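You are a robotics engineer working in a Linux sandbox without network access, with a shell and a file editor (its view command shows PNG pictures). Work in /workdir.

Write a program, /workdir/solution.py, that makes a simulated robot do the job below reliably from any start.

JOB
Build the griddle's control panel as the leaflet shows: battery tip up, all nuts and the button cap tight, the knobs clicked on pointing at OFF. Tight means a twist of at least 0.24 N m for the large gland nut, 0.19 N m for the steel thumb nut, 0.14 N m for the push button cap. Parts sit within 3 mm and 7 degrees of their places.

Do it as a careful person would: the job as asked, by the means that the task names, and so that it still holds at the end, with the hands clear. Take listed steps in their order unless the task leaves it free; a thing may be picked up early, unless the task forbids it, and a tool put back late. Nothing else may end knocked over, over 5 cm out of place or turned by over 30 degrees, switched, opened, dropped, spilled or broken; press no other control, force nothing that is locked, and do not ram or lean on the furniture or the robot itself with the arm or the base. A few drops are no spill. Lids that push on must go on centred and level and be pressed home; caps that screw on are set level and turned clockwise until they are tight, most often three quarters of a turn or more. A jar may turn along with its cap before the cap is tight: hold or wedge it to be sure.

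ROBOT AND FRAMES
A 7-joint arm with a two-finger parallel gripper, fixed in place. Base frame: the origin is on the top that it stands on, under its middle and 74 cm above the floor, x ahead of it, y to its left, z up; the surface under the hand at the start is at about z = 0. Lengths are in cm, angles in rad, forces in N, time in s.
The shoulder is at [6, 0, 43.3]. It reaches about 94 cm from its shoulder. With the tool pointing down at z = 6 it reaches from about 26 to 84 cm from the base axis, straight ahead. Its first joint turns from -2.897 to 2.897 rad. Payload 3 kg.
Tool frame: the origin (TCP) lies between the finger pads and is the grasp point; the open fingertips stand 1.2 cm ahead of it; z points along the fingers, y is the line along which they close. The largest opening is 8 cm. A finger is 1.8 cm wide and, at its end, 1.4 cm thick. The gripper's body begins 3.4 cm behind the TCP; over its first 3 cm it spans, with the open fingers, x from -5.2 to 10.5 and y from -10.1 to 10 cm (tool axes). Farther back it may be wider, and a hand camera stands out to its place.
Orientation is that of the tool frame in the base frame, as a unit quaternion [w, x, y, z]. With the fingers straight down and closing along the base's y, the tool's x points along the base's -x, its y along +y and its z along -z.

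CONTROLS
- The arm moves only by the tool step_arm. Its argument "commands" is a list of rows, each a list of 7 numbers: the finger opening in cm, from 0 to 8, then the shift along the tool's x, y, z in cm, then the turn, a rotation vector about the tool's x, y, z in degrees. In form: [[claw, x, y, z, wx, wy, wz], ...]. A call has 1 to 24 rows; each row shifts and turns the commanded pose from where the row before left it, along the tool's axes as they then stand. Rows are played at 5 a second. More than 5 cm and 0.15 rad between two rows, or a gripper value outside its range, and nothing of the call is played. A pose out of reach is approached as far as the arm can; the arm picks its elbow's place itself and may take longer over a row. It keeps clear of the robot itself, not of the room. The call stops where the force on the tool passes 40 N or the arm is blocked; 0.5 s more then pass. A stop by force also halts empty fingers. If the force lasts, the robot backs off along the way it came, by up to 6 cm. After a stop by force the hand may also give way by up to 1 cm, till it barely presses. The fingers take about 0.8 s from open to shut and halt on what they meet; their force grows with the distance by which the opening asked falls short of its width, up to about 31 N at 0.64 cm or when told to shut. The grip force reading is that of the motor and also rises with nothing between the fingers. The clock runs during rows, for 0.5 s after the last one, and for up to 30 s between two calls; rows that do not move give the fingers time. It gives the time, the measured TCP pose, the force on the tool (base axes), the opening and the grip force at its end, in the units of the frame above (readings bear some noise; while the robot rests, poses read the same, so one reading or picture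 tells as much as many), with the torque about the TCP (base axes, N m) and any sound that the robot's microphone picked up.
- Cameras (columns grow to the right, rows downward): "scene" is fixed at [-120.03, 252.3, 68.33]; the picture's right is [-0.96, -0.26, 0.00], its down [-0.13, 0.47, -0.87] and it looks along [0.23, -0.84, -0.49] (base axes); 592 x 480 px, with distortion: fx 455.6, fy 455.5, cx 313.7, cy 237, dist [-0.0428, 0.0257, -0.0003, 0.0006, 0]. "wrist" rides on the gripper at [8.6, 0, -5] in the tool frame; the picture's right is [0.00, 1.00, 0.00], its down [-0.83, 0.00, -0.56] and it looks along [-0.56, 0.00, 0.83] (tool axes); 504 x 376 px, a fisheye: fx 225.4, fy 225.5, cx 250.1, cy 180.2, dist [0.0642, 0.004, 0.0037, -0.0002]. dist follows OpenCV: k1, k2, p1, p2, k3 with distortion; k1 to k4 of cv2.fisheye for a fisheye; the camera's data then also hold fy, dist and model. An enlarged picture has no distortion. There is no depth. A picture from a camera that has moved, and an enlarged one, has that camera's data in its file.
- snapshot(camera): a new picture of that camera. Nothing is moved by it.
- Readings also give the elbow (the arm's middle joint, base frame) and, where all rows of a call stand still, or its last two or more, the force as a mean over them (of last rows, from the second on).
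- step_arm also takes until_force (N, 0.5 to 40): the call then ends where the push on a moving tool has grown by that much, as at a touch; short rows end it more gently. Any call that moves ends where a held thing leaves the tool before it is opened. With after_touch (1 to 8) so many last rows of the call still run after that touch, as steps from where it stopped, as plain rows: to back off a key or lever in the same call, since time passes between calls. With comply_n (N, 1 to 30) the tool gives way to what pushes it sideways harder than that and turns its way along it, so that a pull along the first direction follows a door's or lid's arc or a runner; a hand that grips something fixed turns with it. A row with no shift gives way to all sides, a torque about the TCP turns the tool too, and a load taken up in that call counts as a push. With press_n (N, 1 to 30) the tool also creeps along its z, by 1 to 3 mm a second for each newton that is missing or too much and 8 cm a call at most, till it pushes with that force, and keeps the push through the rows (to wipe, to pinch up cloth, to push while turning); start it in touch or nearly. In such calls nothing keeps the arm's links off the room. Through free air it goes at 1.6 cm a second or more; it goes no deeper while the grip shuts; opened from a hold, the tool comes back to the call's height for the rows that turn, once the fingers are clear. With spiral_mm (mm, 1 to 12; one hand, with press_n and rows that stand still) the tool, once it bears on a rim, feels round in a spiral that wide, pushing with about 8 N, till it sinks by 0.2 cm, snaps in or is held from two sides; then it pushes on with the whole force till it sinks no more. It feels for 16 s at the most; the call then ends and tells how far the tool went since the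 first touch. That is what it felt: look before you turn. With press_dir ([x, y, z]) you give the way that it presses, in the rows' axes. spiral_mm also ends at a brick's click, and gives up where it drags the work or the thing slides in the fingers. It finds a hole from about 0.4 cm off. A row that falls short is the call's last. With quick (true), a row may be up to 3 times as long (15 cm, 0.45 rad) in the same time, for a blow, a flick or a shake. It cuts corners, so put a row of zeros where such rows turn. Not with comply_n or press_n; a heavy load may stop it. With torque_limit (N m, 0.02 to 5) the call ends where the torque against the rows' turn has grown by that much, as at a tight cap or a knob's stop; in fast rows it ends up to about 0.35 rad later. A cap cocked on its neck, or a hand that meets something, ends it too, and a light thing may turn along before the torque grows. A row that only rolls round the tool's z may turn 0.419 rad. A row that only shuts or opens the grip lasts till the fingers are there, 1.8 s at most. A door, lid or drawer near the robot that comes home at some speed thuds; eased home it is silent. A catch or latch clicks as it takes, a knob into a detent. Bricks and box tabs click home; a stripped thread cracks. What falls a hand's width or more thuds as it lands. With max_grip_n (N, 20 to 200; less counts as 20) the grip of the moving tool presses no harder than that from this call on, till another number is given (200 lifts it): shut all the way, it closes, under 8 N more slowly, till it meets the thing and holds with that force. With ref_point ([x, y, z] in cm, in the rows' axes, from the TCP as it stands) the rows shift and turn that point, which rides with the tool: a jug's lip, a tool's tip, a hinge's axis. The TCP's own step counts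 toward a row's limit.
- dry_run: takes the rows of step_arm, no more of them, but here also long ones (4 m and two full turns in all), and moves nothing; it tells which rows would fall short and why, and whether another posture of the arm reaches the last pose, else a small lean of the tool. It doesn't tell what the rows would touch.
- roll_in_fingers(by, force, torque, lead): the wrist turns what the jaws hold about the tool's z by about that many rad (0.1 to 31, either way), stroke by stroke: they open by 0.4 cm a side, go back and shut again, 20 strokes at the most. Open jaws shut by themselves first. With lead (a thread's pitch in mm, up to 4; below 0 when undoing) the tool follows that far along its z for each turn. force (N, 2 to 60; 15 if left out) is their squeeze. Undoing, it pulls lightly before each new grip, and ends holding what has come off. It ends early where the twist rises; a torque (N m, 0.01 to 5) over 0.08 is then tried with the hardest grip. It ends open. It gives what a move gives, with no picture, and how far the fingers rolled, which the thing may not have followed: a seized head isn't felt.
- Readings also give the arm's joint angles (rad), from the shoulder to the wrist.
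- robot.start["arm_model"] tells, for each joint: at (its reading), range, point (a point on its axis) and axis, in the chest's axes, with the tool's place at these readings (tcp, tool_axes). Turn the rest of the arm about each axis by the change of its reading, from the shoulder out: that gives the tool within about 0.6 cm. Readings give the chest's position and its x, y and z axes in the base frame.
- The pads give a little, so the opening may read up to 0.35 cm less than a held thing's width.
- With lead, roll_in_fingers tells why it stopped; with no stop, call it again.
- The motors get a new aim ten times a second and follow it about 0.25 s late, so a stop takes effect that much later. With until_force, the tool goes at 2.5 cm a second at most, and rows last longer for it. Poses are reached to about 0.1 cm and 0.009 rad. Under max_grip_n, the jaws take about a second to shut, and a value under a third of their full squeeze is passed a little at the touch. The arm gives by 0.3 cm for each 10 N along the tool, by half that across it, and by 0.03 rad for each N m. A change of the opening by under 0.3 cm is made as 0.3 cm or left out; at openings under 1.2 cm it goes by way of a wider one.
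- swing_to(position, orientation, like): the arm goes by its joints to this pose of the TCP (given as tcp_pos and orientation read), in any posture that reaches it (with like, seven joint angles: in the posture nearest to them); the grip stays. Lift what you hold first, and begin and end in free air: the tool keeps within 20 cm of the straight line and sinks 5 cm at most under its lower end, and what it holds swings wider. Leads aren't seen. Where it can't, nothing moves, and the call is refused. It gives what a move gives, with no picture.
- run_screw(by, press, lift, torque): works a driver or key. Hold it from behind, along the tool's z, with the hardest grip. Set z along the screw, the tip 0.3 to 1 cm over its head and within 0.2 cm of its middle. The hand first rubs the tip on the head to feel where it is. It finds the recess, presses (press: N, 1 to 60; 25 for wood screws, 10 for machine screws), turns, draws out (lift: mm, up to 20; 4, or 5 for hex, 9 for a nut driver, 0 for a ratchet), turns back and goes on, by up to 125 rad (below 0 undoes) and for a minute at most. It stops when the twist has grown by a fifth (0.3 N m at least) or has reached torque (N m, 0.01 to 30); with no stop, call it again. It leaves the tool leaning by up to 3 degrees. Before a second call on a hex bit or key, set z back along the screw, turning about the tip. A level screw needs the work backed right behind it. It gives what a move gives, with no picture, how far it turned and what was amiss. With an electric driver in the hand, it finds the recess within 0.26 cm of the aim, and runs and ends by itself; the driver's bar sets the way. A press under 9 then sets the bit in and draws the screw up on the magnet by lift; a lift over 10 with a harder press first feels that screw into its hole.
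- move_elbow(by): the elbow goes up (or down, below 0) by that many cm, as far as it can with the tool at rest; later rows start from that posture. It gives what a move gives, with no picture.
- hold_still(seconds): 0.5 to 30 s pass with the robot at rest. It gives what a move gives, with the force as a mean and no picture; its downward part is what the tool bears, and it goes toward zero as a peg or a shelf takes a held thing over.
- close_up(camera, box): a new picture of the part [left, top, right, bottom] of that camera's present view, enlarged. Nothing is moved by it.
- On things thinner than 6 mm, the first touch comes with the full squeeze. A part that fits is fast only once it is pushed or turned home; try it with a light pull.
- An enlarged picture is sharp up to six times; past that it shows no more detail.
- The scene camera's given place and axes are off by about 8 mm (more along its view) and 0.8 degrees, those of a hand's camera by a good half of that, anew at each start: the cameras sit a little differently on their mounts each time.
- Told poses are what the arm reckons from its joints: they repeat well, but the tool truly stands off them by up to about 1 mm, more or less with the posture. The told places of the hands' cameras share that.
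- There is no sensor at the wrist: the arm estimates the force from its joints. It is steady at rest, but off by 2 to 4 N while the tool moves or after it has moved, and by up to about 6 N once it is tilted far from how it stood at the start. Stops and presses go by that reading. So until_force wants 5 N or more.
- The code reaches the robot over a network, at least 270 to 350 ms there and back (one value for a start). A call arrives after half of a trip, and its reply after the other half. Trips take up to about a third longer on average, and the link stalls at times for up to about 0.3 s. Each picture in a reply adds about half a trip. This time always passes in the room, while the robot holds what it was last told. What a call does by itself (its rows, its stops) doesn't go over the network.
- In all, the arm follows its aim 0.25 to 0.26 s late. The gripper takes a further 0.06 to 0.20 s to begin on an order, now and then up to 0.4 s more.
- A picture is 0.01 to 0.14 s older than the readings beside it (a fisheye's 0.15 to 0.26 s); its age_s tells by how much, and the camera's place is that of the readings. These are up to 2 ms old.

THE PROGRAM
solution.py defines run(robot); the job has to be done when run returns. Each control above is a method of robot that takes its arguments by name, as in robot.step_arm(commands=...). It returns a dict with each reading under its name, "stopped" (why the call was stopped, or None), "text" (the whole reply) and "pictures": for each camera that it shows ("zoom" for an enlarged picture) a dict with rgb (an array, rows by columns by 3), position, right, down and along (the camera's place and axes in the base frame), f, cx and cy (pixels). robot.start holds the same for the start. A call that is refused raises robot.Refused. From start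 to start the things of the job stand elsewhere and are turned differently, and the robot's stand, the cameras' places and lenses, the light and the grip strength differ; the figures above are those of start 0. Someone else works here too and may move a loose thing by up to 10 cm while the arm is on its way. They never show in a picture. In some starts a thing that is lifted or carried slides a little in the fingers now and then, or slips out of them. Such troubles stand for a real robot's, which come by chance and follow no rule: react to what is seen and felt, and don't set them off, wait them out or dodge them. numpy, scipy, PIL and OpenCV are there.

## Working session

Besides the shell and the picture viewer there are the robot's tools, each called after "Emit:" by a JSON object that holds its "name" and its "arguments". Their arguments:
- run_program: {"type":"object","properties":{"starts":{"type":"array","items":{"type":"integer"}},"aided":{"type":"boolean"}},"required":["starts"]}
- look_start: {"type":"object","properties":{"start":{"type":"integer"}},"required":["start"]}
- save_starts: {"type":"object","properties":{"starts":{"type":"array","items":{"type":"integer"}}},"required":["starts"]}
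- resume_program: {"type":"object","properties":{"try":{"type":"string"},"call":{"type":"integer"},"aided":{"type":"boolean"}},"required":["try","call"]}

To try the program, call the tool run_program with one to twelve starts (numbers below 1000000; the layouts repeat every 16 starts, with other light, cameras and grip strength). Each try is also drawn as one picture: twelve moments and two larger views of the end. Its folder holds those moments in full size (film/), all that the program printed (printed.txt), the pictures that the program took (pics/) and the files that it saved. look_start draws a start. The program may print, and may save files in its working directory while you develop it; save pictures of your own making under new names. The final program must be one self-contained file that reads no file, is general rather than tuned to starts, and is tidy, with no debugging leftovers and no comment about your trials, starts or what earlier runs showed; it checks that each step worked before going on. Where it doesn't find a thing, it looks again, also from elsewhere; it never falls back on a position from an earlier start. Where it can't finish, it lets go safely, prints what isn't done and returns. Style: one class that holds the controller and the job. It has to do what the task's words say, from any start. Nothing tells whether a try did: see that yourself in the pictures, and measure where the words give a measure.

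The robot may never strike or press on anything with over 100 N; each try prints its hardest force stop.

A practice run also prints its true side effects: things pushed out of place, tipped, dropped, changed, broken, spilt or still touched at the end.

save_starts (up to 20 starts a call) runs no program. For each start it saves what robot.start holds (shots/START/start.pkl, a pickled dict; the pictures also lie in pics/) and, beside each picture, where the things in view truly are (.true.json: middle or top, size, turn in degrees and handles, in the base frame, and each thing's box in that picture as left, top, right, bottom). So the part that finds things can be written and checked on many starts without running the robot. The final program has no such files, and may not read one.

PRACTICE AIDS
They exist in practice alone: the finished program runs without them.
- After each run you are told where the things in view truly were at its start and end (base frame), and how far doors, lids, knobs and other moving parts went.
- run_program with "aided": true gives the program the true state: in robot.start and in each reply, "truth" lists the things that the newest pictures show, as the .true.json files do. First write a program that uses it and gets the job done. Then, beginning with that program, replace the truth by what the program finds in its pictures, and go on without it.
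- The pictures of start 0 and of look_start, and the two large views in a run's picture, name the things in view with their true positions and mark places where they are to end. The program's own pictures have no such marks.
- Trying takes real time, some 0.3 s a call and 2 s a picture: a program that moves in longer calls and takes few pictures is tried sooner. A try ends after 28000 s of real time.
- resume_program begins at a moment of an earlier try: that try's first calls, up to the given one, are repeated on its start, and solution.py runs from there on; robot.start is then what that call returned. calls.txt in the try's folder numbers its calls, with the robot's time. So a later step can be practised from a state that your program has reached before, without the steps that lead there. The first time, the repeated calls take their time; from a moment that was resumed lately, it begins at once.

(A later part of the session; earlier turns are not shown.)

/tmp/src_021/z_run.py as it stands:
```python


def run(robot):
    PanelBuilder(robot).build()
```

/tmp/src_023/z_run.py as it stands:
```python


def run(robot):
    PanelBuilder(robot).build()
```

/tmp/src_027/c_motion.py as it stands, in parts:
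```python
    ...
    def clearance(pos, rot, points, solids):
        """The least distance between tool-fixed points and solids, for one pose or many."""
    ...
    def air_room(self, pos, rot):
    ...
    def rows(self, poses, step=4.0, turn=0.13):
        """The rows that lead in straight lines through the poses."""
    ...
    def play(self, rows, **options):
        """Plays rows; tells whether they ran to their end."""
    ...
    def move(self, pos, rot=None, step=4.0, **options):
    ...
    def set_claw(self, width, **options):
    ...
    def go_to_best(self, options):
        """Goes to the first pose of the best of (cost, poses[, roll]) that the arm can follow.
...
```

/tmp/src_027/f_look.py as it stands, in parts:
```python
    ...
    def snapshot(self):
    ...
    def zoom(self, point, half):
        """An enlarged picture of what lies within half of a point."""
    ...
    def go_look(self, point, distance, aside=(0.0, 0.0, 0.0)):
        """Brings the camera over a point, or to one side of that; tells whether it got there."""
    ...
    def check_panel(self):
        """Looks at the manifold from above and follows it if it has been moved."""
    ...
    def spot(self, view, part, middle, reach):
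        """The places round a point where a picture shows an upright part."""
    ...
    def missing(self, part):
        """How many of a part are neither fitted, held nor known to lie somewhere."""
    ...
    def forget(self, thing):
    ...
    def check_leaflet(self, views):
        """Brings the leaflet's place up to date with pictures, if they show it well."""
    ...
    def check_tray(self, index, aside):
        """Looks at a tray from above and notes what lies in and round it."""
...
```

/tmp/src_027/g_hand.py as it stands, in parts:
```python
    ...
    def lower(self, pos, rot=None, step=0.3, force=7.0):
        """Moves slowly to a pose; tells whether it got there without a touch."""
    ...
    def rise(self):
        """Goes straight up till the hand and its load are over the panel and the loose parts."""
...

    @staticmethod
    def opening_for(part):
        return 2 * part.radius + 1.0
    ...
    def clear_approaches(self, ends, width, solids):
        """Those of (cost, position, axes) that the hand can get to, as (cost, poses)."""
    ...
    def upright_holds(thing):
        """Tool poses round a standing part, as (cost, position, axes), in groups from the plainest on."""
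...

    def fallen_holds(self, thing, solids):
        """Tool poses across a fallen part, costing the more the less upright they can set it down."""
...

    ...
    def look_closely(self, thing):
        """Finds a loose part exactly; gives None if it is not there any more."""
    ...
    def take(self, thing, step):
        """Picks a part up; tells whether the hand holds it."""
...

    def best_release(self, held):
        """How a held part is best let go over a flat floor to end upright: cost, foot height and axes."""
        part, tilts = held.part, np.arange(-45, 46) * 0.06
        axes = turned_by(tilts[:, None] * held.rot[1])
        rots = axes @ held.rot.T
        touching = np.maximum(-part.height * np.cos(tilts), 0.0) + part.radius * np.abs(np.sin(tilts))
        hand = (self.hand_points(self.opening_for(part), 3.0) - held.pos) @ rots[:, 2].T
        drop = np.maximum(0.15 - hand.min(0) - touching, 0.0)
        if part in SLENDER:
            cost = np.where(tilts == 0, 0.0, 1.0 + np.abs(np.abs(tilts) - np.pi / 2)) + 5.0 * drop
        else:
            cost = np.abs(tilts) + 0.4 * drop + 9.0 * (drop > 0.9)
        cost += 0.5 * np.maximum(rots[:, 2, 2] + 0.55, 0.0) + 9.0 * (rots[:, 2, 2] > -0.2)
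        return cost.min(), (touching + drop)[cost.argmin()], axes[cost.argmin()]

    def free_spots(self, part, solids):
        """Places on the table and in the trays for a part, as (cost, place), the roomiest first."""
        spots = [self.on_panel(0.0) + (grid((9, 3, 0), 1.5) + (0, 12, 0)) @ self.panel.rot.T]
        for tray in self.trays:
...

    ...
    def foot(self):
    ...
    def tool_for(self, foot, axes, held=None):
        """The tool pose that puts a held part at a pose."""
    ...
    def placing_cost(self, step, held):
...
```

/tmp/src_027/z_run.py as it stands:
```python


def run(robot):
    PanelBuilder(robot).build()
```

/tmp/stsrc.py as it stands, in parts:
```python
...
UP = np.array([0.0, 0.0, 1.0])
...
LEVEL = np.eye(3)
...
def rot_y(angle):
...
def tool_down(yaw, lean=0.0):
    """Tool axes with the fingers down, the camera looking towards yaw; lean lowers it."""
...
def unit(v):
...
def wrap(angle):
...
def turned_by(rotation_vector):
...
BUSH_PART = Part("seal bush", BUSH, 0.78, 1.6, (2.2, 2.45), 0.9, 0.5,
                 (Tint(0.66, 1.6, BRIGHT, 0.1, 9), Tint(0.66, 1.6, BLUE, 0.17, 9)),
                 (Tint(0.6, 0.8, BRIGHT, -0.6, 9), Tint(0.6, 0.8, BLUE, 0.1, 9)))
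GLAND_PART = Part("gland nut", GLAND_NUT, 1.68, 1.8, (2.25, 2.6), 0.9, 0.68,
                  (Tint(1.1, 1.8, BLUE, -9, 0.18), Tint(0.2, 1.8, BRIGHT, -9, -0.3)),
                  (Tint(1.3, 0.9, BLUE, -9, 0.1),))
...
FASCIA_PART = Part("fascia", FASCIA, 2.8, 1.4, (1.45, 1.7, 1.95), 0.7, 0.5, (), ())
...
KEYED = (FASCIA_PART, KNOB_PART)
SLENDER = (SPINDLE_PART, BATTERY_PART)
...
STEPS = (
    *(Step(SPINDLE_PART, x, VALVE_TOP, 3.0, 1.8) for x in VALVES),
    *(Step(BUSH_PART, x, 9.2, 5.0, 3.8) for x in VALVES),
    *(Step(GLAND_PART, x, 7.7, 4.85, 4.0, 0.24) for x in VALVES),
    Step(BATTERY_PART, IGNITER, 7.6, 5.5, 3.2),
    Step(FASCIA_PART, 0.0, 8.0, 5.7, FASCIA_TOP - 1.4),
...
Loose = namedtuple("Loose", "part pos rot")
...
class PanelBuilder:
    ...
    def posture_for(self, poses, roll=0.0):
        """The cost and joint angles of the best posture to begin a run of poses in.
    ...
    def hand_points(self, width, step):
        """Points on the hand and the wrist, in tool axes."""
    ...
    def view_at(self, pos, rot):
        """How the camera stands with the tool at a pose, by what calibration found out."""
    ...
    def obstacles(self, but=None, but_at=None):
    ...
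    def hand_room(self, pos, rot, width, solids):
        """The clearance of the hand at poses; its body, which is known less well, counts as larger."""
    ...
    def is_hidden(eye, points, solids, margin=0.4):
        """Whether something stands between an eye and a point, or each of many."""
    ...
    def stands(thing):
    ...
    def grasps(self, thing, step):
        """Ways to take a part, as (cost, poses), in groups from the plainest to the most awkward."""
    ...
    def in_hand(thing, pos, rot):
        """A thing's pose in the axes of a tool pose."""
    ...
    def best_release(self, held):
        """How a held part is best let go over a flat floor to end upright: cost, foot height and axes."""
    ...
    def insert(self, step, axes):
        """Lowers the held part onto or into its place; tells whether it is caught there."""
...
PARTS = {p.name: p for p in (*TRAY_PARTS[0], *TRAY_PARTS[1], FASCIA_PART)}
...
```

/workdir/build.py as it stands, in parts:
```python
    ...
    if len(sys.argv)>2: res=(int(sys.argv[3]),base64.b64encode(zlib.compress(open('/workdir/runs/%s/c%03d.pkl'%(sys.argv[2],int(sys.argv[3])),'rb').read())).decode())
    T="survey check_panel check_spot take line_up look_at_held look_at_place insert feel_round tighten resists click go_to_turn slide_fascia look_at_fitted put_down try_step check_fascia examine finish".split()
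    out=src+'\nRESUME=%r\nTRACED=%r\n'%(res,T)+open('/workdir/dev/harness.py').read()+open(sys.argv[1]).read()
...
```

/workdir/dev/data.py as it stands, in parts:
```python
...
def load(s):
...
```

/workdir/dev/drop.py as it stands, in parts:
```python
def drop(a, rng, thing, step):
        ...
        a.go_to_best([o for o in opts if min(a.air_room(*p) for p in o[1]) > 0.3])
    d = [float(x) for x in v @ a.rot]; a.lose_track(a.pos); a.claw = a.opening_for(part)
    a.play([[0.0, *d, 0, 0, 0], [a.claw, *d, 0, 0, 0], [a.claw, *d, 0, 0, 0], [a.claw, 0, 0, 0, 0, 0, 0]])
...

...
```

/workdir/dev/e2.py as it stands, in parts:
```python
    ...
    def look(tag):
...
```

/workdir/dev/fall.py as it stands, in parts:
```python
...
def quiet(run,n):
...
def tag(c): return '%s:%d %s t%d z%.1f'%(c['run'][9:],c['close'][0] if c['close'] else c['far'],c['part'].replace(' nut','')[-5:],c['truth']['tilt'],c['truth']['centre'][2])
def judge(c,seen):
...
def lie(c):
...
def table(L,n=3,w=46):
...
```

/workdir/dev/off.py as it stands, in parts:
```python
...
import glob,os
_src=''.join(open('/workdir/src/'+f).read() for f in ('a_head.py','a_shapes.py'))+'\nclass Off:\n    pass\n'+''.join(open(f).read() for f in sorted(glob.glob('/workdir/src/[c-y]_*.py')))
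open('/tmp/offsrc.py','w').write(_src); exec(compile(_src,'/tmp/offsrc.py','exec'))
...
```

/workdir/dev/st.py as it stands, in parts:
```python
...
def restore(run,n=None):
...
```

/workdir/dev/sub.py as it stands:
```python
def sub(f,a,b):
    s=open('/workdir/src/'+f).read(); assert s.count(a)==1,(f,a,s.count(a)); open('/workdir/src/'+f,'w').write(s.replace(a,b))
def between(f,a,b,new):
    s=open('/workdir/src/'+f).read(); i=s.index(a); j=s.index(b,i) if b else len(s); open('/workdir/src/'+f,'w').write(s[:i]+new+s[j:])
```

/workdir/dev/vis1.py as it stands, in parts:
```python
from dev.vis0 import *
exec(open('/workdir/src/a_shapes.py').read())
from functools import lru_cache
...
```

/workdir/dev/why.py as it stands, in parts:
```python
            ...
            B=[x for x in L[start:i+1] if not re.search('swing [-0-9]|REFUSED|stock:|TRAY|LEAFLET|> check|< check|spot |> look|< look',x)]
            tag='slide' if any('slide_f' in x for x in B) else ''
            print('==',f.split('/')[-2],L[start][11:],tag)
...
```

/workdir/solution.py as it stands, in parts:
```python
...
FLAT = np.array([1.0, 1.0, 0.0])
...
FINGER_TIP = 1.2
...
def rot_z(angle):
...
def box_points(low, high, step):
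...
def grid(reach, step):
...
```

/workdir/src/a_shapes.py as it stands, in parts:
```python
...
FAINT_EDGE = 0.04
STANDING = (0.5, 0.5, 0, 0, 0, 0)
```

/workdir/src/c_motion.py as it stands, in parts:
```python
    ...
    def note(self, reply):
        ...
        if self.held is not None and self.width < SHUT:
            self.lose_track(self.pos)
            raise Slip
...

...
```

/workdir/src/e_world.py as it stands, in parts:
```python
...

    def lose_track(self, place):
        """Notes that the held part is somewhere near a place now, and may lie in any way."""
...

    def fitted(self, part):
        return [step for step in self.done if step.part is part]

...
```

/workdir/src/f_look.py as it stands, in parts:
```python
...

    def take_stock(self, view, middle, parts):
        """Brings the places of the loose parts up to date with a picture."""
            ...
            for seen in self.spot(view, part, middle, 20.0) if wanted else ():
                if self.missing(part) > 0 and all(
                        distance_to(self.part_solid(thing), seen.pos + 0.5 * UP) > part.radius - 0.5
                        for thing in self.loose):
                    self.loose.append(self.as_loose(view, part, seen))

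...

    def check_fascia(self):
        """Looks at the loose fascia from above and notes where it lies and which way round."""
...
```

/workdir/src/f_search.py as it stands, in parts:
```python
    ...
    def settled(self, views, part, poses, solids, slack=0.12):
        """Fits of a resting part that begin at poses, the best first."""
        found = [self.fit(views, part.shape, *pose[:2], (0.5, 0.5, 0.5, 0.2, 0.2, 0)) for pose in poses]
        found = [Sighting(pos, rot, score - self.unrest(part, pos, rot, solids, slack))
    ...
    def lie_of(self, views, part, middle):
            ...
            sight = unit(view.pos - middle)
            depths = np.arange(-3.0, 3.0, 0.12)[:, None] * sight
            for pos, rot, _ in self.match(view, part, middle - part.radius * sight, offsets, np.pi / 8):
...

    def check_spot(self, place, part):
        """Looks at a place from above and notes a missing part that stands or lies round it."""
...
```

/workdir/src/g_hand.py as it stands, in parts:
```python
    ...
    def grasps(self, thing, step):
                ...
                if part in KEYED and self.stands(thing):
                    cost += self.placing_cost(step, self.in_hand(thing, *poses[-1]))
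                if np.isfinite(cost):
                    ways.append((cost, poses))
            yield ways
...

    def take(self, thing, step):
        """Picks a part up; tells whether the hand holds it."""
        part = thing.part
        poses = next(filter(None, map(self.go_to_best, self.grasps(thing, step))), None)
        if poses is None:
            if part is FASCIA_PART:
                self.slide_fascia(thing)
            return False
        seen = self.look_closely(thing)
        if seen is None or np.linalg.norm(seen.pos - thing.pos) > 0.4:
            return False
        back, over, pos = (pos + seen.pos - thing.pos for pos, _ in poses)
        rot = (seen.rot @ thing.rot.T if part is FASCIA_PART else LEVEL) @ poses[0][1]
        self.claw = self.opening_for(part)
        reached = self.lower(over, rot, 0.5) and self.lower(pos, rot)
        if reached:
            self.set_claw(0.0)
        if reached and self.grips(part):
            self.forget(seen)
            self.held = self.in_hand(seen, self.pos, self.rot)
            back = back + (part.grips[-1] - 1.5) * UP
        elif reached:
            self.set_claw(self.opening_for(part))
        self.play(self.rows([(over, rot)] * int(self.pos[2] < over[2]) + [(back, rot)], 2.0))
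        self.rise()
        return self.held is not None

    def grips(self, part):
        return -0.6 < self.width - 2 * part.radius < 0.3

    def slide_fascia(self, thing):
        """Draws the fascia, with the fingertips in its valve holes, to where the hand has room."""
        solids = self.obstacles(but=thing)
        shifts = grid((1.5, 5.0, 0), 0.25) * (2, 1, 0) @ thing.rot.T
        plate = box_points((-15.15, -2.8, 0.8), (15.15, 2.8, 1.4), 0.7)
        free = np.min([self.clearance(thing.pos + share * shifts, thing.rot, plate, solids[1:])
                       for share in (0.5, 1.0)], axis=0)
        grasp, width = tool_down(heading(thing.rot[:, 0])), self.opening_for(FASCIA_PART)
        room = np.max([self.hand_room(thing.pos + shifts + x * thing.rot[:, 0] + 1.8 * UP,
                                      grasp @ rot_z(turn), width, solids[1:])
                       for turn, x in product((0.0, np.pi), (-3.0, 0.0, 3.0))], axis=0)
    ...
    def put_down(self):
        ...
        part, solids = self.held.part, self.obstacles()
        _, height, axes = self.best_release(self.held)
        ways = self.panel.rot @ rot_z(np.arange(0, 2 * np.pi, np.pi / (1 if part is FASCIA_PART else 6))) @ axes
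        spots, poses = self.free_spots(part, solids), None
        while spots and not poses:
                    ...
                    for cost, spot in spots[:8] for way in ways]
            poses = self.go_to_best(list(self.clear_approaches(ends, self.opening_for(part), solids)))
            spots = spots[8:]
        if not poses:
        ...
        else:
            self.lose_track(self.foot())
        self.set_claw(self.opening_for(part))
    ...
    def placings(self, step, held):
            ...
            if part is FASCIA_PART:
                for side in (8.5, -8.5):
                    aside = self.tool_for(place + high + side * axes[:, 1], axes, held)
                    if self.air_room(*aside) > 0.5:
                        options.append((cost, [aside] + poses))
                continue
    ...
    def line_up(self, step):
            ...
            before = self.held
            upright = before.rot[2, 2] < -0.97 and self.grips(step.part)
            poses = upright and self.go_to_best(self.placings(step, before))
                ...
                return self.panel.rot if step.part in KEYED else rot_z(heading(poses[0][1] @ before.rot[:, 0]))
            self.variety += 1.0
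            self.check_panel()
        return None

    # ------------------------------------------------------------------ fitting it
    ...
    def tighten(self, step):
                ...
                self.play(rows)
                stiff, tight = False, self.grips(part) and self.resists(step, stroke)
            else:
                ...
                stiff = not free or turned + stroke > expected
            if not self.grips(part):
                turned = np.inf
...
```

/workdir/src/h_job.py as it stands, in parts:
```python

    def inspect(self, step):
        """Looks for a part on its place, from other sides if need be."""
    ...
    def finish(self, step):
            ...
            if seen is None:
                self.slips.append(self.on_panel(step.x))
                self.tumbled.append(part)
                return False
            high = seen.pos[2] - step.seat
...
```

```bash
cd /workdir; python - <<'E'
import sys; sys.path.insert(0,'dev')
from sub import *
sub('f_search.py','np.arange(-3.0, 3.0, 0.12)[:, None] * sight','np.arange(-3.0 - part.height / 2, 3.0, 0.12)[:, None] * sight')
E
cat > dev/gr.py <<'E'
"""gr.py : which fallen parts have a grasp"""
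import sys; sys.path.insert(0,'/workdir/dev')
from fall import *
def setup(c,s):
    a=quiet(c['run'],c['close'][0]); part=PARTS[c['part']]; pos,rot=s[:2]
    a.loose=[t for t in a.loose if t.part is PARTS[t.part.name]]
    if part is BUSH_PART and rot[2,2]<0: pos,rot=pos+part.height*rot[:,2],rot@rot_y(np.pi)
    if rot[2,2]>0.985: pos,rot=pos+part.height/2*(rot[:,2]-UP),LEVEL
    thing=Loose(part,pos,rot); a.loose.append(thing); return a,thing,[t for t in STEPS if t.part is part][0]
def one(x):
    c,s=x; a,thing,step=setup(c,s); t0=time.process_time(); res='NONE'
    for g,ways in enumerate(a.grasps(thing,step)):
        ok=[]
        for cost,poses in sorted(ways,key=lambda w:w[0]):
            if np.isfinite(a.posture_for(poses)[0]): ok.append((cost,poses)); break
        if ok:
            cost,poses=ok[0]; held=a.in_hand(thing,*poses[-1]); r=a.best_release(held)
            res='g%d c%.1f tilt>%.0f'%(g,cost,np.degrees(np.arccos(np.clip(r[2][2,2],-1,1)))); break
        elif ways: res='UNREACH'
    p=(thing.pos-a.panel.pos)@a.panel.rot
    return c,a.stands(thing),'%s [%.0f %.0f] %s'%(tag(c),p[0],p[1],res),time.process_time()-t0
if __name__=='__main__':
    R=[(c,s) for c,s in pickle.load(open('/tmp/lie.pkl','rb')) if s and judge(c,Sighting(*s))[0]]
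    with Pool(2) as p: L=p.map(one,R,1)
    table([x[2] for x in L if not (x[1] and ' g0' in x[2])],3,52); print(len(L),'none',sum('NONE' in x[2] or 'UNR' in x[2] for x in L),'cpu max %.0f'%max(x[3] for x in L))
E
time python dev/gr.py
```

```text
1:105 indle t80 z1.4 [-2 7] g0 c3.5 tilt>0           | 1:141  bush t53 z8.1 [-7 0] g0 c2.7 tilt>0           | 1:159 gland t90 z2.8 [-1 -2] NONE                   
1:177 gland t150 z1.6 [-8 8] g0 c12.8 tilt>103       | 1:194 ttery t109 z1.9 [-26 19] g0 c8.7 tilt>89       | 1:215 thumb t0 z1.2 [22 -4] g2 c2.7 tilt>0          
1:237 thumb t49 z1.4 [22 -3] NONE                    | 1:290 bezel t26 z1.5 [22 -1] g0 c1.9 tilt>0          | 1:309 knob t140 z3.4 [4 2] g0 c12.0 tilt>86         
10:68 indle t93 z0.7 [-19 13] g0 c8.7 tilt>89        | 10:87 indle t104 z1.7 [-39 13] g0 c3.3 tilt>0        | 10:161 gland t90 z2.8 [-12 -4] NONE                 
10:204 thumb t0 z2.0 [-11 1] NONE                    | 10:222 thumb t90 z1.5 [19 -2] NONE                   | 10:312 knob t134 z1.8 [22 6] g0 c6.4 tilt>48        
13:66 indle t81 z1.8 [-21 14] g0 c3.9 tilt>0         | 13:105  bush t0 z2.0 [-3 -1] NONE                    | 13:143 gland t34 z2.8 [-4 0] NONE                   
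13:161 gland t50 z6.8 [-14 0] g0 c1.7 tilt>0         | 13:197 thumb t90 z2.3 [-3 -2] NONE                   | 13:218 thumb t180 z1.2 [24 -5] NONE                 
13:240 n cap t33 z4.8 [-4 -0] NONE                   | 13:316 knob t134 z1.8 [23 10] g0 c7.6 tilt>52        | 2:110 indle t93 z0.7 [-15 8] NONE                   
2:154 gland t180 z0.9 [-8 -9] g0 c12.6 tilt>96       | 2:190 ttery t90 z0.7 [-31 12] NONE                   | 2:221 thumb t90 z2.3 [-15 2] NONE                   
2:242 thumb t0 z1.2 [22 5] g1 c2.6 tilt>0            | 2:305 bezel t180 z2.0 [4 -4] g0 c13.7 tilt>103       | 4:90 indle t90 z1.9 [-23 9] g0 c7.7 tilt>76         
4:132 gland t90 z2.8 [-10 2] NONE                    | 4:191 thumb t90 z2.3 [-6 1] g0 c5.0 tilt>21          | 4:248 bezel t23 z2.3 [4 2] NONE                     
4:305 knob t33 z3.3 [9 2] NONE                       | 7:87 indle t93 z0.7 [-8 9] NONE                      | 7:164 gland t180 z1.3 [-25 -1] g0 c12.5 tilt>93     
7:221 thumb t5 z1.6 [17 -1] g3 c2.2 tilt>0           | 7:258 bezel t180 z2.0 [4 -2] NONE                    | 7:294 knob t134 z1.4 [13 8] NONE                    
79 none 19 cpu max 6
real	0m42.143s
user	1m21.485s
sys	0m0.775s
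```

```bash
cd /workdir; python - <<'E'
import sys; sys.path.insert(0,'dev')
from sub import *
between('g_hand.py','    def fallen_holds','    @staticmethod\n    def in_hand','''    def odd_holds(self, thing, closings, solids):
        """Tool poses round a part that close along given lines; the less upright they end, the dearer."""
        part, axis, ends = thing.part, thing.rot[:, 2], []
        shifts = (0.0, -1.3, 1.0) if part in SLENDER else (0.0, -0.35, 0.35)
        for closing, lean in product(closings, np.arange(-0.9, 0.61, 0.15)):
            down = unit(closing[2] * closing - UP)
            rot = np.c_[np.cross(closing, down), closing, down] @ rot_y(-lean)
            held = self.in_hand(thing, thing.pos + part.waist * axis, rot)
            middle = part.height / 2 if abs(axis @ closing) > 0.7 else part.waist
            way = axis if part in SLENDER and middle == part.waist else np.cross(closing, down)
            heights, aside = np.meshgrid(np.arange(0.0, 1.05, 0.125), shifts if way is axis else (0, -0.35, 0.35))
            places = thing.pos + middle * axis + aside.reshape(-1, 1) * way - heights.reshape(-1, 1) * down
            x, _, z = ((thing.pos + middle * axis - places) @ rot).T
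            costs = heights.ravel() + 0.5 * np.abs(aside.ravel()) + 2.0 * abs(closing[2])
            free = self.hand_room(places, rot, self.span(held) + 0.7, solids) > 0.12
            free &= (way is axis) | (np.abs(x) < 0.75)
            if free.any():
                pos = places[free][costs[free].argmin()]
                ends.append((6.0 * self.best_release(self.in_hand(thing, pos, rot))[0] + costs[free].min(),
                             pos, rot))
        return ends

    def holds(self, thing, solids):
        """Groups of tool poses round a part with the opening that they need, from the plainest on."""
        part, axis = thing.part, thing.rot[:, 2]
        for ends in self.upright_holds(thing) if self.stands(thing) else ():
            yield ends, self.opening_for(part)
        if part is not FASCIA_PART:
            level = unit(np.cross(axis, UP) + (1e-6, 0, 0))
            across = turned_by(np.arange(24)[:, None] * np.pi / 12 * axis) @ level
            for low, high in ((0.0, 0.1), (0.1, 0.4)):
                closings = [way for way in across if low <= abs(way[2]) < high]
                yield self.odd_holds(thing, closings, solids), 2 * part.radius + 0.7
            if abs(axis[2]) < 0.4:
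                yield self.odd_holds(thing, (axis, -axis), solids), min(part.height + 0.7, 8.0)

    def grasps(self, thing, step):
        """Ways to take a part, as (cost, poses), in groups with the opening that they need."""
        part, solids = thing.part, self.obstacles(but=thing)
        screens = [solid for solid in solids if solid.centre[2] + solid.half[2] > 3.0]
        for ends, width in self.holds(thing, solids):
            ways = []
            for cost, poses in self.clear_approaches(ends, width, solids) if ends else ():
                eye = self.view_at(*poses[0]).pos
                cost += 3.0 * self.is_hidden(eye, thing.pos + part.height * thing.rot[:, 2], screens)
                if part in KEYED and self.stands(thing):
                    cost += min(self.placing_cost(step, self.in_hand(thing, *poses[-1])), 50.0)
                ways.append((cost, poses))
            yield ways, width

    @staticmethod
    def span(held):
        """How wide a part is between the fingers."""
        return held.part.height if abs(held.rot[1, 2]) > 0.7 else 2 * held.part.radius

''')
between('g_hand.py','    def best_release','    def free_spots','''    def best_release(self, held):
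        """How a held part is best let go over a flat floor to end upright: cost, foot height and axes."""
        part, (x, _, z) = held.part, held.rot[:, 2]
        rots = tool_down(0.0, wrap(np.arctan2(x, -z) * -1 + np.arange(-52, 53) * 0.06))
        axes = rots @ held.rot
        tilts = np.arccos(np.clip(axes[:, 2, 2], -1, 1))
        touching = np.maximum(-part.height * np.cos(tilts), 0.0) + part.radius * np.sin(tilts)
        hand = (self.hand_points(self.span(held) + 1.0, 3.0) - held.pos) @ rots[:, 2].T
        drop = np.maximum(0.15 - hand.min(0) - touching, 0.0)
        if part in SLENDER:
            cost = np.where(tilts < 0.03, 0.0, 1.0 + np.abs(tilts - np.pi / 2)) + 5.0 * drop
        else:
            cost = tilts + 0.4 * drop + 9.0 * (drop > 0.9)
        cost += 0.05 * (1 + rots[:, 2, 2]) + 0.5 * np.maximum(rots[:, 2, 2] + 0.55, 0.0)
        cost += 9.0 * (rots[:, 2, 2] > -0.2)
        return cost.min(), (touching + drop)[cost.argmin()], axes[cost.argmin()]

''')
s=open('dev/gr.py').read().replace("for g,ways in","for g,(ways,width) in"); open('dev/gr.py','w').write(s)
E
python - <<'E'
import sys; sys.path.insert(0,'/workdir/dev')
from st import *
a=restore('028_start1',105)
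for lean in (0,0.3,-0.7):
    held=a.in_hand(Loose(GLAND_PART,np.zeros(3),LEVEL),np.array([0,0,2.2]),tool_down(0.4,lean)); print(lean,a.best_release(held)[:2],a.best_release(held)[2][:,2])
E
time python dev/gr.py
```

```text
0 (np.float64(0.0), np.float64(0.0)) [0. 0. 1.]
0.3 (np.float64(0.002233190444880895), np.float64(2.503395080566406e-08)) [-0.  0.  1.]
-0.7 (np.float64(0.011757890635775581), np.float64(0.0)) [-0.  0.  1.]
1:105 indle t80 z1.4 [-2 7] g0 c3.5 tilt>0           | 1:141  bush t53 z8.1 [-7 0] g0 c2.6 tilt>0           | 1:159 gland t90 z2.8 [-1 -2] g1 c10.1 tilt>65       
1:177 gland t150 z1.6 [-8 8] g0 c11.6 tilt>83        | 1:194 ttery t109 z1.9 [-26 19] g0 c8.8 tilt>86       | 1:215 thumb t0 z1.2 [22 -4] g2 c2.7 tilt>0          
1:237 thumb t49 z1.4 [22 -3] g0 c3.6 tilt>0          | 1:290 bezel t26 z1.5 [22 -1] g0 c2.4 tilt>0          | 1:309 knob t140 z3.4 [4 2] g0 c12.5 tilt>89         
10:68 indle t93 z0.7 [-19 13] g0 c8.7 tilt>89        | 10:87 indle t104 z1.7 [-39 13] g0 c3.5 tilt>0        | 10:161 gland t90 z2.8 [-12 -4] NONE                 
10:204 thumb t0 z2.0 [-11 1] NONE                    | 10:222 thumb t90 z1.5 [19 -2] g1 c7.1 tilt>34        | 10:312 knob t134 z1.8 [22 6] g0 c6.4 tilt>52        
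13:66 indle t81 z1.8 [-21 14] g0 c8.9 tilt>86        | 13:105  bush t0 z2.0 [-3 -1] NONE                    | 13:143 gland t34 z2.8 [-4 0] g1 c3.3 tilt>0         
13:161 gland t50 z6.8 [-14 0] g0 c1.7 tilt>0         | 13:197 thumb t90 z2.3 [-3 -2] NONE                   | 13:218 thumb t180 z1.2 [24 -5] NONE                 
13:240 n cap t33 z4.8 [-4 -0] g1 c3.5 tilt>0         | 13:316 knob t134 z1.8 [23 10] g0 c7.7 tilt>52        | 2:110 indle t93 z0.7 [-15 8] NONE                   
2:154 gland t180 z0.9 [-8 -9] g0 c12.6 tilt>96       | 2:190 ttery t90 z0.7 [-31 12] NONE                   | 2:221 thumb t90 z2.3 [-15 2] g2 c11.5 tilt>90       
2:242 thumb t0 z1.2 [22 5] g1 c2.6 tilt>0            | 2:305 bezel t180 z2.0 [4 -4] g0 c14.5 tilt>110       | 4:90 indle t90 z1.9 [-23 9] g0 c7.7 tilt>76         
4:132 gland t90 z2.8 [-10 2] g1 c6.1 tilt>24         | 4:191 thumb t90 z2.3 [-6 1] g0 c4.5 tilt>21          | 4:248 bezel t23 z2.3 [4 2] NONE                     
4:305 knob t33 z3.3 [9 2] NONE                       | 7:87 indle t93 z0.7 [-8 9] g2 c9.0 tilt>90           | 7:164 gland t180 z1.3 [-25 -1] g0 c12.6 tilt>96     
7:221 thumb t5 z1.6 [17 -1] g3 c2.2 tilt>0           | 7:258 bezel t180 z2.0 [4 -2] NONE                    | 7:294 knob t134 z1.4 [13 8] NONE                    
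79 none 11 cpu max 14
real	1m38.883s
user	3m11.591s
sys	0m0.653s
```

```bash
cd /workdir; python - <<'E'
import sys; sys.path.insert(0,'dev')
from sub import *
between('g_hand.py','    def odd_holds','    def holds','''    def odd_holds(self, thing, closings, solids):
        """Tool poses round a part that close along given lines; the less upright they end, the dearer."""
        part, axis, ends = thing.part, thing.rot[:, 2], []
        for closing, lean in product(closings, np.arange(-0.9, 0.61, 0.15)):
            down, endways = unit(closing[2] * closing - UP), abs(axis @ closing) > 0.7
            level = np.c_[np.cross(closing, down), closing, down]
            rot = level @ rot_y(-lean)
            middle = thing.pos + (part.height / 2 if endways else part.waist) * axis
            offsets = np.array(list(product((0.0, -0.35, 0.35), (0.0,), np.arange(0.0, -1.05, -0.125))))
            costs = np.abs(offsets).sum(1) + 2.0 * abs(closing[2])
            offsets = offsets @ level.T
            if part in SLENDER and not endways:
                offsets -= np.outer(offsets @ axis, -2.2 * axis)
            else:
                costs[np.abs(offsets @ rot[:, 0]) > 0.75] = np.inf
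            width = self.span(self.in_hand(thing, middle, rot)) + 0.7
            costs[self.hand_room(middle + offsets, rot, width, solids) < 0.12] = np.inf
            if np.isfinite(costs.min()):
                pos = middle + offsets[costs.argmin()]
                ends.append((6.0 * self.best_release(self.in_hand(thing, pos, rot))[0] + costs.min(), pos, rot))
        return ends

''')
sub('g_hand.py','''offsets -= np.outer(offsets @ axis, -2.2 * axis)''','''offsets += np.outer(offsets @ level[:, 0], 2.2 * level[:, 0])''')
sub('g_hand.py','''                    cost += min(self.placing_cost(step, self.in_hand(thing, *poses[-1])), 50.0)
                ways.append((cost, poses))''','''                    cost += self.placing_cost(step, self.in_hand(thing, *poses[-1]))
                if np.isfinite(cost):
                    ways.append((cost, poses))''')
sub('g_hand.py','np.arctan2(x, -z) * -1 + np.arange(-52, 53) * 0.06','np.arange(-52, 53) * 0.06 - np.arctan2(x, -z)')
between('g_hand.py','    def take(','    def best_release','''    def take(self, thing, step):
        """Picks a part up; tells whether the hand holds it."""
        part = thing.part
        for ways, width in self.grasps(thing, step):
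            poses = self.go_to_best(ways)
            if poses:
                break
        else:
            if not (part in SLENDER and self.stands(thing)):
                self.drag(thing)
            return False
        seen = self.look_closely(thing)
        if seen is None or np.linalg.norm(seen.pos - thing.pos) > 0.4:
            return False
        back, over, pos = (pos + seen.pos - thing.pos for pos, _ in poses)
        rot = (seen.rot @ thing.rot.T if part is FASCIA_PART else LEVEL) @ poses[0][1]
        self.claw = width
        reached = self.lower(over, rot, 0.5) and self.lower(pos, rot)
        if reached:
            self.set_claw(0.0)
        held = self.in_hand(seen, self.pos, self.rot)
        if reached and self.grips(self.span(held)):
            self.forget(seen)
            self.held, back = held, back + (part.grips[-1] - 1.5) * UP
        elif reached:
            self.set_claw(width)
        if self.held is None and (reached or part in self.tumbled):
            self.forget(seen)
            self.lose_track(part, seen.pos)
        self.play(self.rows([(over, rot)] * int(self.pos[2] < over[2]) + [(back, rot)], 2.0))
        self.rise()
        return self.held is not None

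    def grips(self, span):
        return -0.6 < self.width - span < 0.3

    def way_out(self, thing, solids):
        """The shift along the floor that gives the hand the most room round a part."""
        walls, yaw = solids[len(self.floors()):], heading(thing.rot[:, 0])
        if thing.part is FASCIA_PART:
            shifts, walls = grid((1.5, 6.0, 0), 0.25) * (2, 1, 0) @ rot_z(yaw).T, solids[1:]
            body, middle = box_points((-15.15, -2.8, 0.8), (15.15, 2.8, 1.4), 0.7), thing.pos * FLAT
            hands = [(middle + rot_z(yaw) @ (x, 0.0, 1.8), tool_down(yaw + turn))
                     for turn, x in product((0.0, np.pi), (-3.0, 0.0, 3.0))]
            width = self.opening_for(thing.part)
            room = np.max([self.hand_room(pos + shifts, rot, width, walls) for pos, rot in hands], axis=0)
            room = np.minimum(room, 1.0) + np.minimum(self.clearance(middle + shifts, rot_z(yaw), body, walls), 0.6)
        else:
            shifts, body = grid((3.0, 3.0, 0), 0.5), self.skin(thing.part)[::3]
            room = 0.5 * self.clearance(thing.pos + shifts + 0.1 * UP, thing.rot, body, solids[4:] + walls)
            room += 0.1 * np.min([distance_to(solid, thing.pos + shifts + 7.0 * UP) for solid in walls], axis=0)
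        free = np.min([self.clearance(thing.pos + share * shifts, thing.rot, body, walls)
                       for share in (0.3, 0.65, 1.0)], axis=0)
        return shifts[np.argmax(room + 3.0 * np.minimum(free, 0.5) - 0.02 * np.linalg.norm(shifts, axis=1))]

    def drag(self, thing):
        """Draws a part to more room: the fascia by its valve holes, others with the fingertips on top."""
        solids, by_holes, ends = self.obstacles(but=thing), thing.part is FASCIA_PART, []
        shift = self.way_out(thing, solids)
        shift = shift + 0.6 * unit(shift)
        if by_holes:
            touch, width = thing.pos + thing.rot @ (np.mean(VALVES), 0.0, 0.85), np.ptp(VALVES) - 1.4
            hands = product(heading(thing.rot[:, 1]) + np.array([0.0, np.pi]), (-0.4, 0.4, -0.25, 0.25))
        else:
            skin = thing.pos + self.skin(thing.part) @ thing.rot.T
            touch, width = skin[skin[:, 2] > skin[:, 2].max() - 0.1].mean(0) - 0.6 * unit(shift), 0.0
            hands = product(np.arange(0, 2 * np.pi, np.pi / 8), (0.0, -0.25, 0.25, -0.5, 0.5))
        for yaw, lean in hands:
            rot = tool_down(yaw, lean)
            pos = touch - 0.5 * rot[:, 2] * FLAT + (FINGER_TIP * np.cos(lean) + 0.9 * abs(np.sin(lean))) * UP
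            cost = (4.0 * (rot[:, 2] @ shift > 0) - 5.0 * abs(lean) if by_holes
                    else 5.0 * abs(lean) + abs(rot[:, 0] @ unit(shift)))
            if self.hand_room(np.linspace(pos, pos + shift, 5)[1:], rot, width, solids).min() > 0.15:
                ends.append((cost, pos, rot))
        poses = ends and self.go_to_best([(cost, poses + [(poses[-1][0] + shift, poses[-1][1])])
                                          for cost, poses in self.clear_approaches(ends, width, solids)])
        seen = poses and self.look_closely(thing)
        if not seen or np.linalg.norm(seen.pos - thing.pos) > 0.6:
            return
        back, over, pos = (pos + seen.pos - thing.pos for pos, _ in poses[:3])
        rot, self.claw = (seen.rot @ thing.rot.T if by_holes else LEVEL) @ poses[0][1], width
        if self.lower(over, rot, 0.5):
            self.lower(pos - 0.5 * UP, rot, 0.1, 6.0)
            if by_holes:
                self.move(self.pos + 0.15 * UP)
            self.lower(self.pos + shift, force=12.0)
        self.play(self.rows([(self.pos * FLAT + height[2] * UP + (height - over) * FLAT, rot)
                             for height in (over + 0.3 * UP, back)], 2.0))
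        self.rise()
        if not by_holes:
            self.forget(seen)
            self.lose_track(thing.part, touch + shift)

''')
between('e_world.py','    def lose_track','    def fitted','''    def lose_track(self, part, place):
        """Notes that a part, which the hand does not hold, is near a place and may lie in any way."""
        self.slips.append(place)
        self.tumbled.append(part)
        self.held = None

''')
sub('c_motion.py','self.lose_track(self.pos)','self.lose_track(self.held.part, self.pos)')
sub('g_hand.py','self.lose_track(self.foot())','self.lose_track(part, self.foot())')
sub('h_job.py','''                self.slips.append(self.on_panel(step.x))
                self.tumbled.append(part)
''','''                self.lose_track(part, self.on_panel(step.x))
''') if 'self.tumbled.append(part)' in open('src/h_job.py').read() else sub('f_search.py','''                self.slips.append(self.on_panel(step.x))
                self.tumbled.append(part)
''','''                self.lose_track(part, self.on_panel(step.x))
''')
sub('g_hand.py','''        _, height, axes = self.best_release(self.held)
        ways = self.panel.rot @ rot_z(np.arange(0, 2 * np.pi, np.pi / (1 if part is FASCIA_PART else 6))) @ axes
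''','''        (_, height, axes), width = self.best_release(self.held), min(self.span(self.held) + 1.0, 8.0)
        turns = np.arange(0, 2 * np.pi, np.pi / (1 if part is FASCIA_PART else 6))
        ways = self.panel.rot @ rot_z(turns) @ axes
''')
sub('g_hand.py','self.clear_approaches(ends, self.opening_for(part), solids)))\n            spots','self.clear_approaches(ends, width, solids)))\n            spots')
sub('g_hand.py','''            self.lose_track(part, self.foot())
        self.set_claw(self.opening_for(part))''','''            self.lose_track(part, self.foot())
        self.set_claw(width)''')
sub('g_hand.py','self.grips(step.part)','self.grips(2 * step.part.radius)')
sub('g_hand.py','self.grips(part) and self.resists','self.grips(2 * part.radius) and self.resists')
sub('g_hand.py','if not self.grips(part):','if not self.grips(2 * part.radius):')
sub('g_hand.py','''                for side in (8.5, -8.5):
                    aside = self.tool_for(place + high + side * axes[:, 1], axes, held)
                    if self.air_room(*aside) > 0.5:
                        options.append((cost, [aside] + poses))''','''                for side in (12.0, -12.0, 10.0, -10.0):
                    aside = self.tool_for(place + high + side * axes[:, 1], axes, held)
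                    if self.air_room(*aside) > 0.5:
                        options.append((cost + 12.0 - abs(side), [aside] + poses))''')
sub('g_hand.py','''            self.variety += 1.0
            self.check_panel()
''','''            self.variety += 1.0
            if step.part is not FASCIA_PART:
                self.check_panel()
''')
between('f_look.py','    def check_fascia',None,'''    def lie_of_fascia(self, view, flat):
        """How a fallen fascia lies, from a picture, a sighting as if it lay flat, and a second look."""
        views, found = [view], []
        if any(self.go_look(flat.pos, 30.0, side * flat.rot[:, 1]) for side in (-10.0, 10.0)):
            views.append(self.zoom(flat.pos, 19.0))
        sight = (view.pos - flat.pos) / (view.pos - flat.pos)[2]
        offsets = np.vstack([grid((1.0, 1.5, 0), 0.25) @ flat.rot.T + z * sight for z in np.arange(0, 8, 0.3)])
        for roll, pitch in product(np.arange(-4, 5) * 0.2, (-0.15, -0.05, 0.0, 0.05, 0.15)):
            rot = flat.rot @ turned_by((roll, pitch, 0.0))
            marks = self.scores(views, FASCIA, flat.pos, rot, offsets, 2.0)
            found.append(Sighting(flat.pos + offsets[marks.argmax()], rot, marks.max()))
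        found = [self.fit(views, FASCIA, *self.fit(views, FASCIA, pos, rot, TUMBLED)[:2], TUMBLED)
                 for pos, rot, _ in sorted(found, key=lambda seen: -seen.score)[:8]]
        pos, rot, score = max(found, key=lambda seen: seen.score)
        if rot[2, 2] > 0.995:
            pos, rot = pos + 0.7 * (rot[:, 2] - UP), rot_z(heading(rot[:, 0]))
        return Sighting(pos * (FLAT if pos[2] < 0.2 else 1.0), rot, score)

    def check_fascia(self, place):
        """Looks for the loose fascia round a place; tells whether it lies there with its face up."""
        if not self.go_look(place * FLAT, 32.0):
            return False
        view = self.zoom(place * FLAT, 20.0)
        self.check_leaflet([self.snapshot()])
        seen = self.hunt([view], FASCIA, place, 12, np.radians(np.arange(0, 360, 3)))
        word = np.array([IGNITER, -2.15, 1.4]) + grid((1.7, 0.35, 0), 0.1)
        ways = [seen.rot, seen.rot @ rot_z(np.pi)]
        red = [np.mean(self.sample(view.log, self.project(view, seen.pos + word @ way.T)) @ (1, 0, -1))
               for way in ways]
        seen = self.locate(view, FASCIA, seen.pos, ways[np.argmax(red)], (0.8, 0.3, 0), (1, 1, 0, 0, 0, 0.05))
        if FASCIA_PART in self.tumbled:
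            seen = self.lie_of_fascia(view, seen)
        found = seen.score > FASCIA_PART.least_score and np.ptp(red) > 0.1
        if found:
            self.loose = [thing for thing in self.loose if thing.part is not FASCIA_PART]
            self.loose.append(Loose(FASCIA_PART, seen.pos, seen.rot))
        return found
''')
sub('a_shapes.py','STANDING = (0.5, 0.5, 0, 0, 0, 0)','STANDING, TUMBLED = (0.5, 0.5, 0, 0, 0, 0), (0.5, 0.5, 0.5, 0.2, 0.2, 0.05)') if 'STANDING =' in open('src/a_shapes.py').read() else sub('a_steps.py','STANDING = (0.5, 0.5, 0, 0, 0, 0)','STANDING, TUMBLED = (0.5, 0.5, 0, 0, 0, 0), (0.5, 0.5, 0.5, 0.2, 0.2, 0.05)')
sub('f_search.py','(0.5, 0.5, 0.5, 0.2, 0.2, 0))','TUMBLED)')
between('f_search.py','    def check_spot','    def inspect' if '    def inspect' in open('src/f_search.py').read() else None,'''    def check_spot(self, place, part, aside):
        """Looks at a place from above; tells whether it found a missing part that stands or lies round it."""
        place = place * FLAT
        if not self.go_look(place, 36.0, aside):
            return False
        view = self.zoom(place, 19.0)
        upright = [seen.pos + part.height / 2 * UP for seen in self.spot(view, part, place, 20.0)
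                   if self.is_vacant(seen.pos, part)]
        return (any(self.examine(part, middle) for middle in upright[:2])
                or any(self.examine(part, middle) for middle in self.suspects(view, part)[:3]))

    def find(self, part):
        """Looks for the loose parts of a kind, from other sides and all over the table if need be."""
        index = int(part in TRAY_PARTS[1])
        first = self.slips[-1:] + [thing.pos for thing in self.loose if thing.part is part is FASCIA_PART]
        first += [self.trays[index].pos] * (part is not FASCIA_PART)
        places = [self.panel.pos + self.panel.rot @ (x, y, 0.0)
                  for x, y in product((-44.0, -22.0, 0.0, 22.0, 44.0), (10.0, -14.0))]
        places.sort(key=lambda place: np.linalg.norm(place - (first + [self.panel.pos])[0]))
        if part is FASCIA_PART:
            any(self.check_fascia(place) for place in first + places)
        else:
            for aside in VIEWPOINTS:
                if aside is VIEWPOINTS[0] or any(self.missing(other) > 0 for other in TRAY_PARTS[index]
                                                 if other not in self.tumbled):
                    self.check_tray(index, aside)
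            looks = [(first[0], aside) for aside in VIEWPOINTS[:3]]
            for place, aside in looks + [(place, VIEWPOINTS[0]) for place in first[1:] + places]:
                while self.missing(part) > 0 and self.check_spot(place, part, aside):
                    pass
        self.slips = []
        known = [thing for thing in self.loose if thing.part is part]
        if not known:
            raise Failure(f"no {part.name} was found")
        return sorted(known, key=lambda thing: np.linalg.norm(thing.pos - self.panel.pos))

''')
sub('f_look.py','''                if self.missing(part) > 0 and all(
                        distance_to(self.part_solid(thing), seen.pos + 0.5 * UP) > part.radius - 0.5
                        for thing in self.loose):
''','''                if self.missing(part) > 0 and self.is_vacant(seen.pos, part):
''')
sub('f_look.py','''    def take_stock(''','''    def is_vacant(self, place, part):
        """Whether a part could stand at a place, for all that is known of the others."""
        return all(distance_to(self.part_solid(thing), place + 0.5 * UP) > part.radius - 0.5
                   for thing in self.loose)

    def take_stock(''')
E
sed -i 's/slide_fascia look/drag look/' build.py; sed -i "s/'slide_f' in x/'> drag' in x and 'fascia' in x/" dev/why.py; sed -i 's/a.lose_track(a.pos)/a.lose_track(part, a.pos)/' dev/drop.py dev/recover.py; grep -n "def " src/f_search.py src/h_job.py; python build.py final; python -m pyflakes solution.py 2>&1 | head
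```

```text
src/f_search.py:5:    def attitudes(part, step):
src/f_search.py:12:    def reduced(view, factor):
src/f_search.py:17:    def has_hues(self, view, part, places, axes):
src/f_search.py:23:    def merit(self, views, shape, seen):
src/f_search.py:27:    def match(self, view, part, rest, offsets, step):
src/f_search.py:44:    def skin(part):
src/f_search.py:52:    def unrest(self, part, places, axes, solids, slack=0.12):
src/f_search.py:56:    def settled(self, views, part, poses, solids, slack=0.12):
src/f_search.py:63:    def lie_of(self, views, part, middle):
src/f_search.py:85:    def examine(self, part, middle):
src/f_search.py:105:    def novelties(self, view, part):
src/f_search.py:121:    def suspects(self, view, part):
src/f_search.py:141:    def check_spot(self, place, part, aside):
src/f_search.py:152:    def find(self, part):
src/h_job.py:2:    def inspect(self, step):
src/h_job.py:12:    def finish(self, step):
src/h_job.py:41:    def prepare(self):
src/h_job.py:52:    def try_step(self, step, attempt):
src/h_job.py:70:    def do_step(self, step):
src/h_job.py:83:    def stand_clear(self):
src/h_job.py:96:    def build(self):
1923 lines
python3.13: No module named pyflakes
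```

```bash
cd /workdir; ls; wc -l src/*; cat build.py; ls dev
```

```text
build.py
dev
lay.py
m.png
m2.png
m3.png
o1.txt
o2.txt
pics
runs
shots
solution.py
src
start0
t.py
t2.py
   103 src/a_head.py
    72 src/a_shapes.py
    70 src/a_steps.py
    17 src/b_class.py
   263 src/c_motion.py
   230 src/d_vision.py
    98 src/e_world.py
   255 src/f_look.py
   176 src/f_search.py
   529 src/g_hand.py
   106 src/h_job.py
     4 src/z_run.py
  1923 total
"""build.py final | build.py MAIN.py [run_dir call]"""
import sys,glob,base64,zlib,re
src=''.join(open(f).read() for f in sorted(glob.glob('/workdir/src/[a-y]_*.py')))
if sys.argv[1]=='final':
    out=src+open('/workdir/src/z_run.py').read()
else:
    res=None
    if len(sys.argv)>2: res=(int(sys.argv[3]),base64.b64encode(zlib.compress(open('/workdir/runs/%s/c%03d.pkl'%(sys.argv[2],int(sys.argv[3])),'rb').read())).decode())
    T="survey check_panel check_spot take line_up look_at_held look_at_place insert feel_round tighten resists click go_to_turn drag look_at_fitted put_down try_step check_fascia examine finish".split()
    out=src+'\nRESUME=%r\nTRACED=%r\n'%(res,T)+open('/workdir/dev/harness.py').read()+open(sys.argv[1]).read()
open('/workdir/solution.py','w').write(out); compile(out,'solution.py','exec'); print(len(out.splitlines()),'lines')
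base.py
cal0.pkl
cal1.pkl
data.py
drop.py
e1.py
e2.py
e3.py
e4.py
e5.py
e6.py
e7.py
e8.py
fall.py
full.py
fv.py
gr.py
harness.py
kin.py
lg.sh
mont.py
off.py
ov.py
plan.py
playall.py
recover.py
st.py
stub.py
sub.py
surv.py
survey_main.py
sus.py
sv.py
top.py
vis0.py
vis1.py
why.py
```

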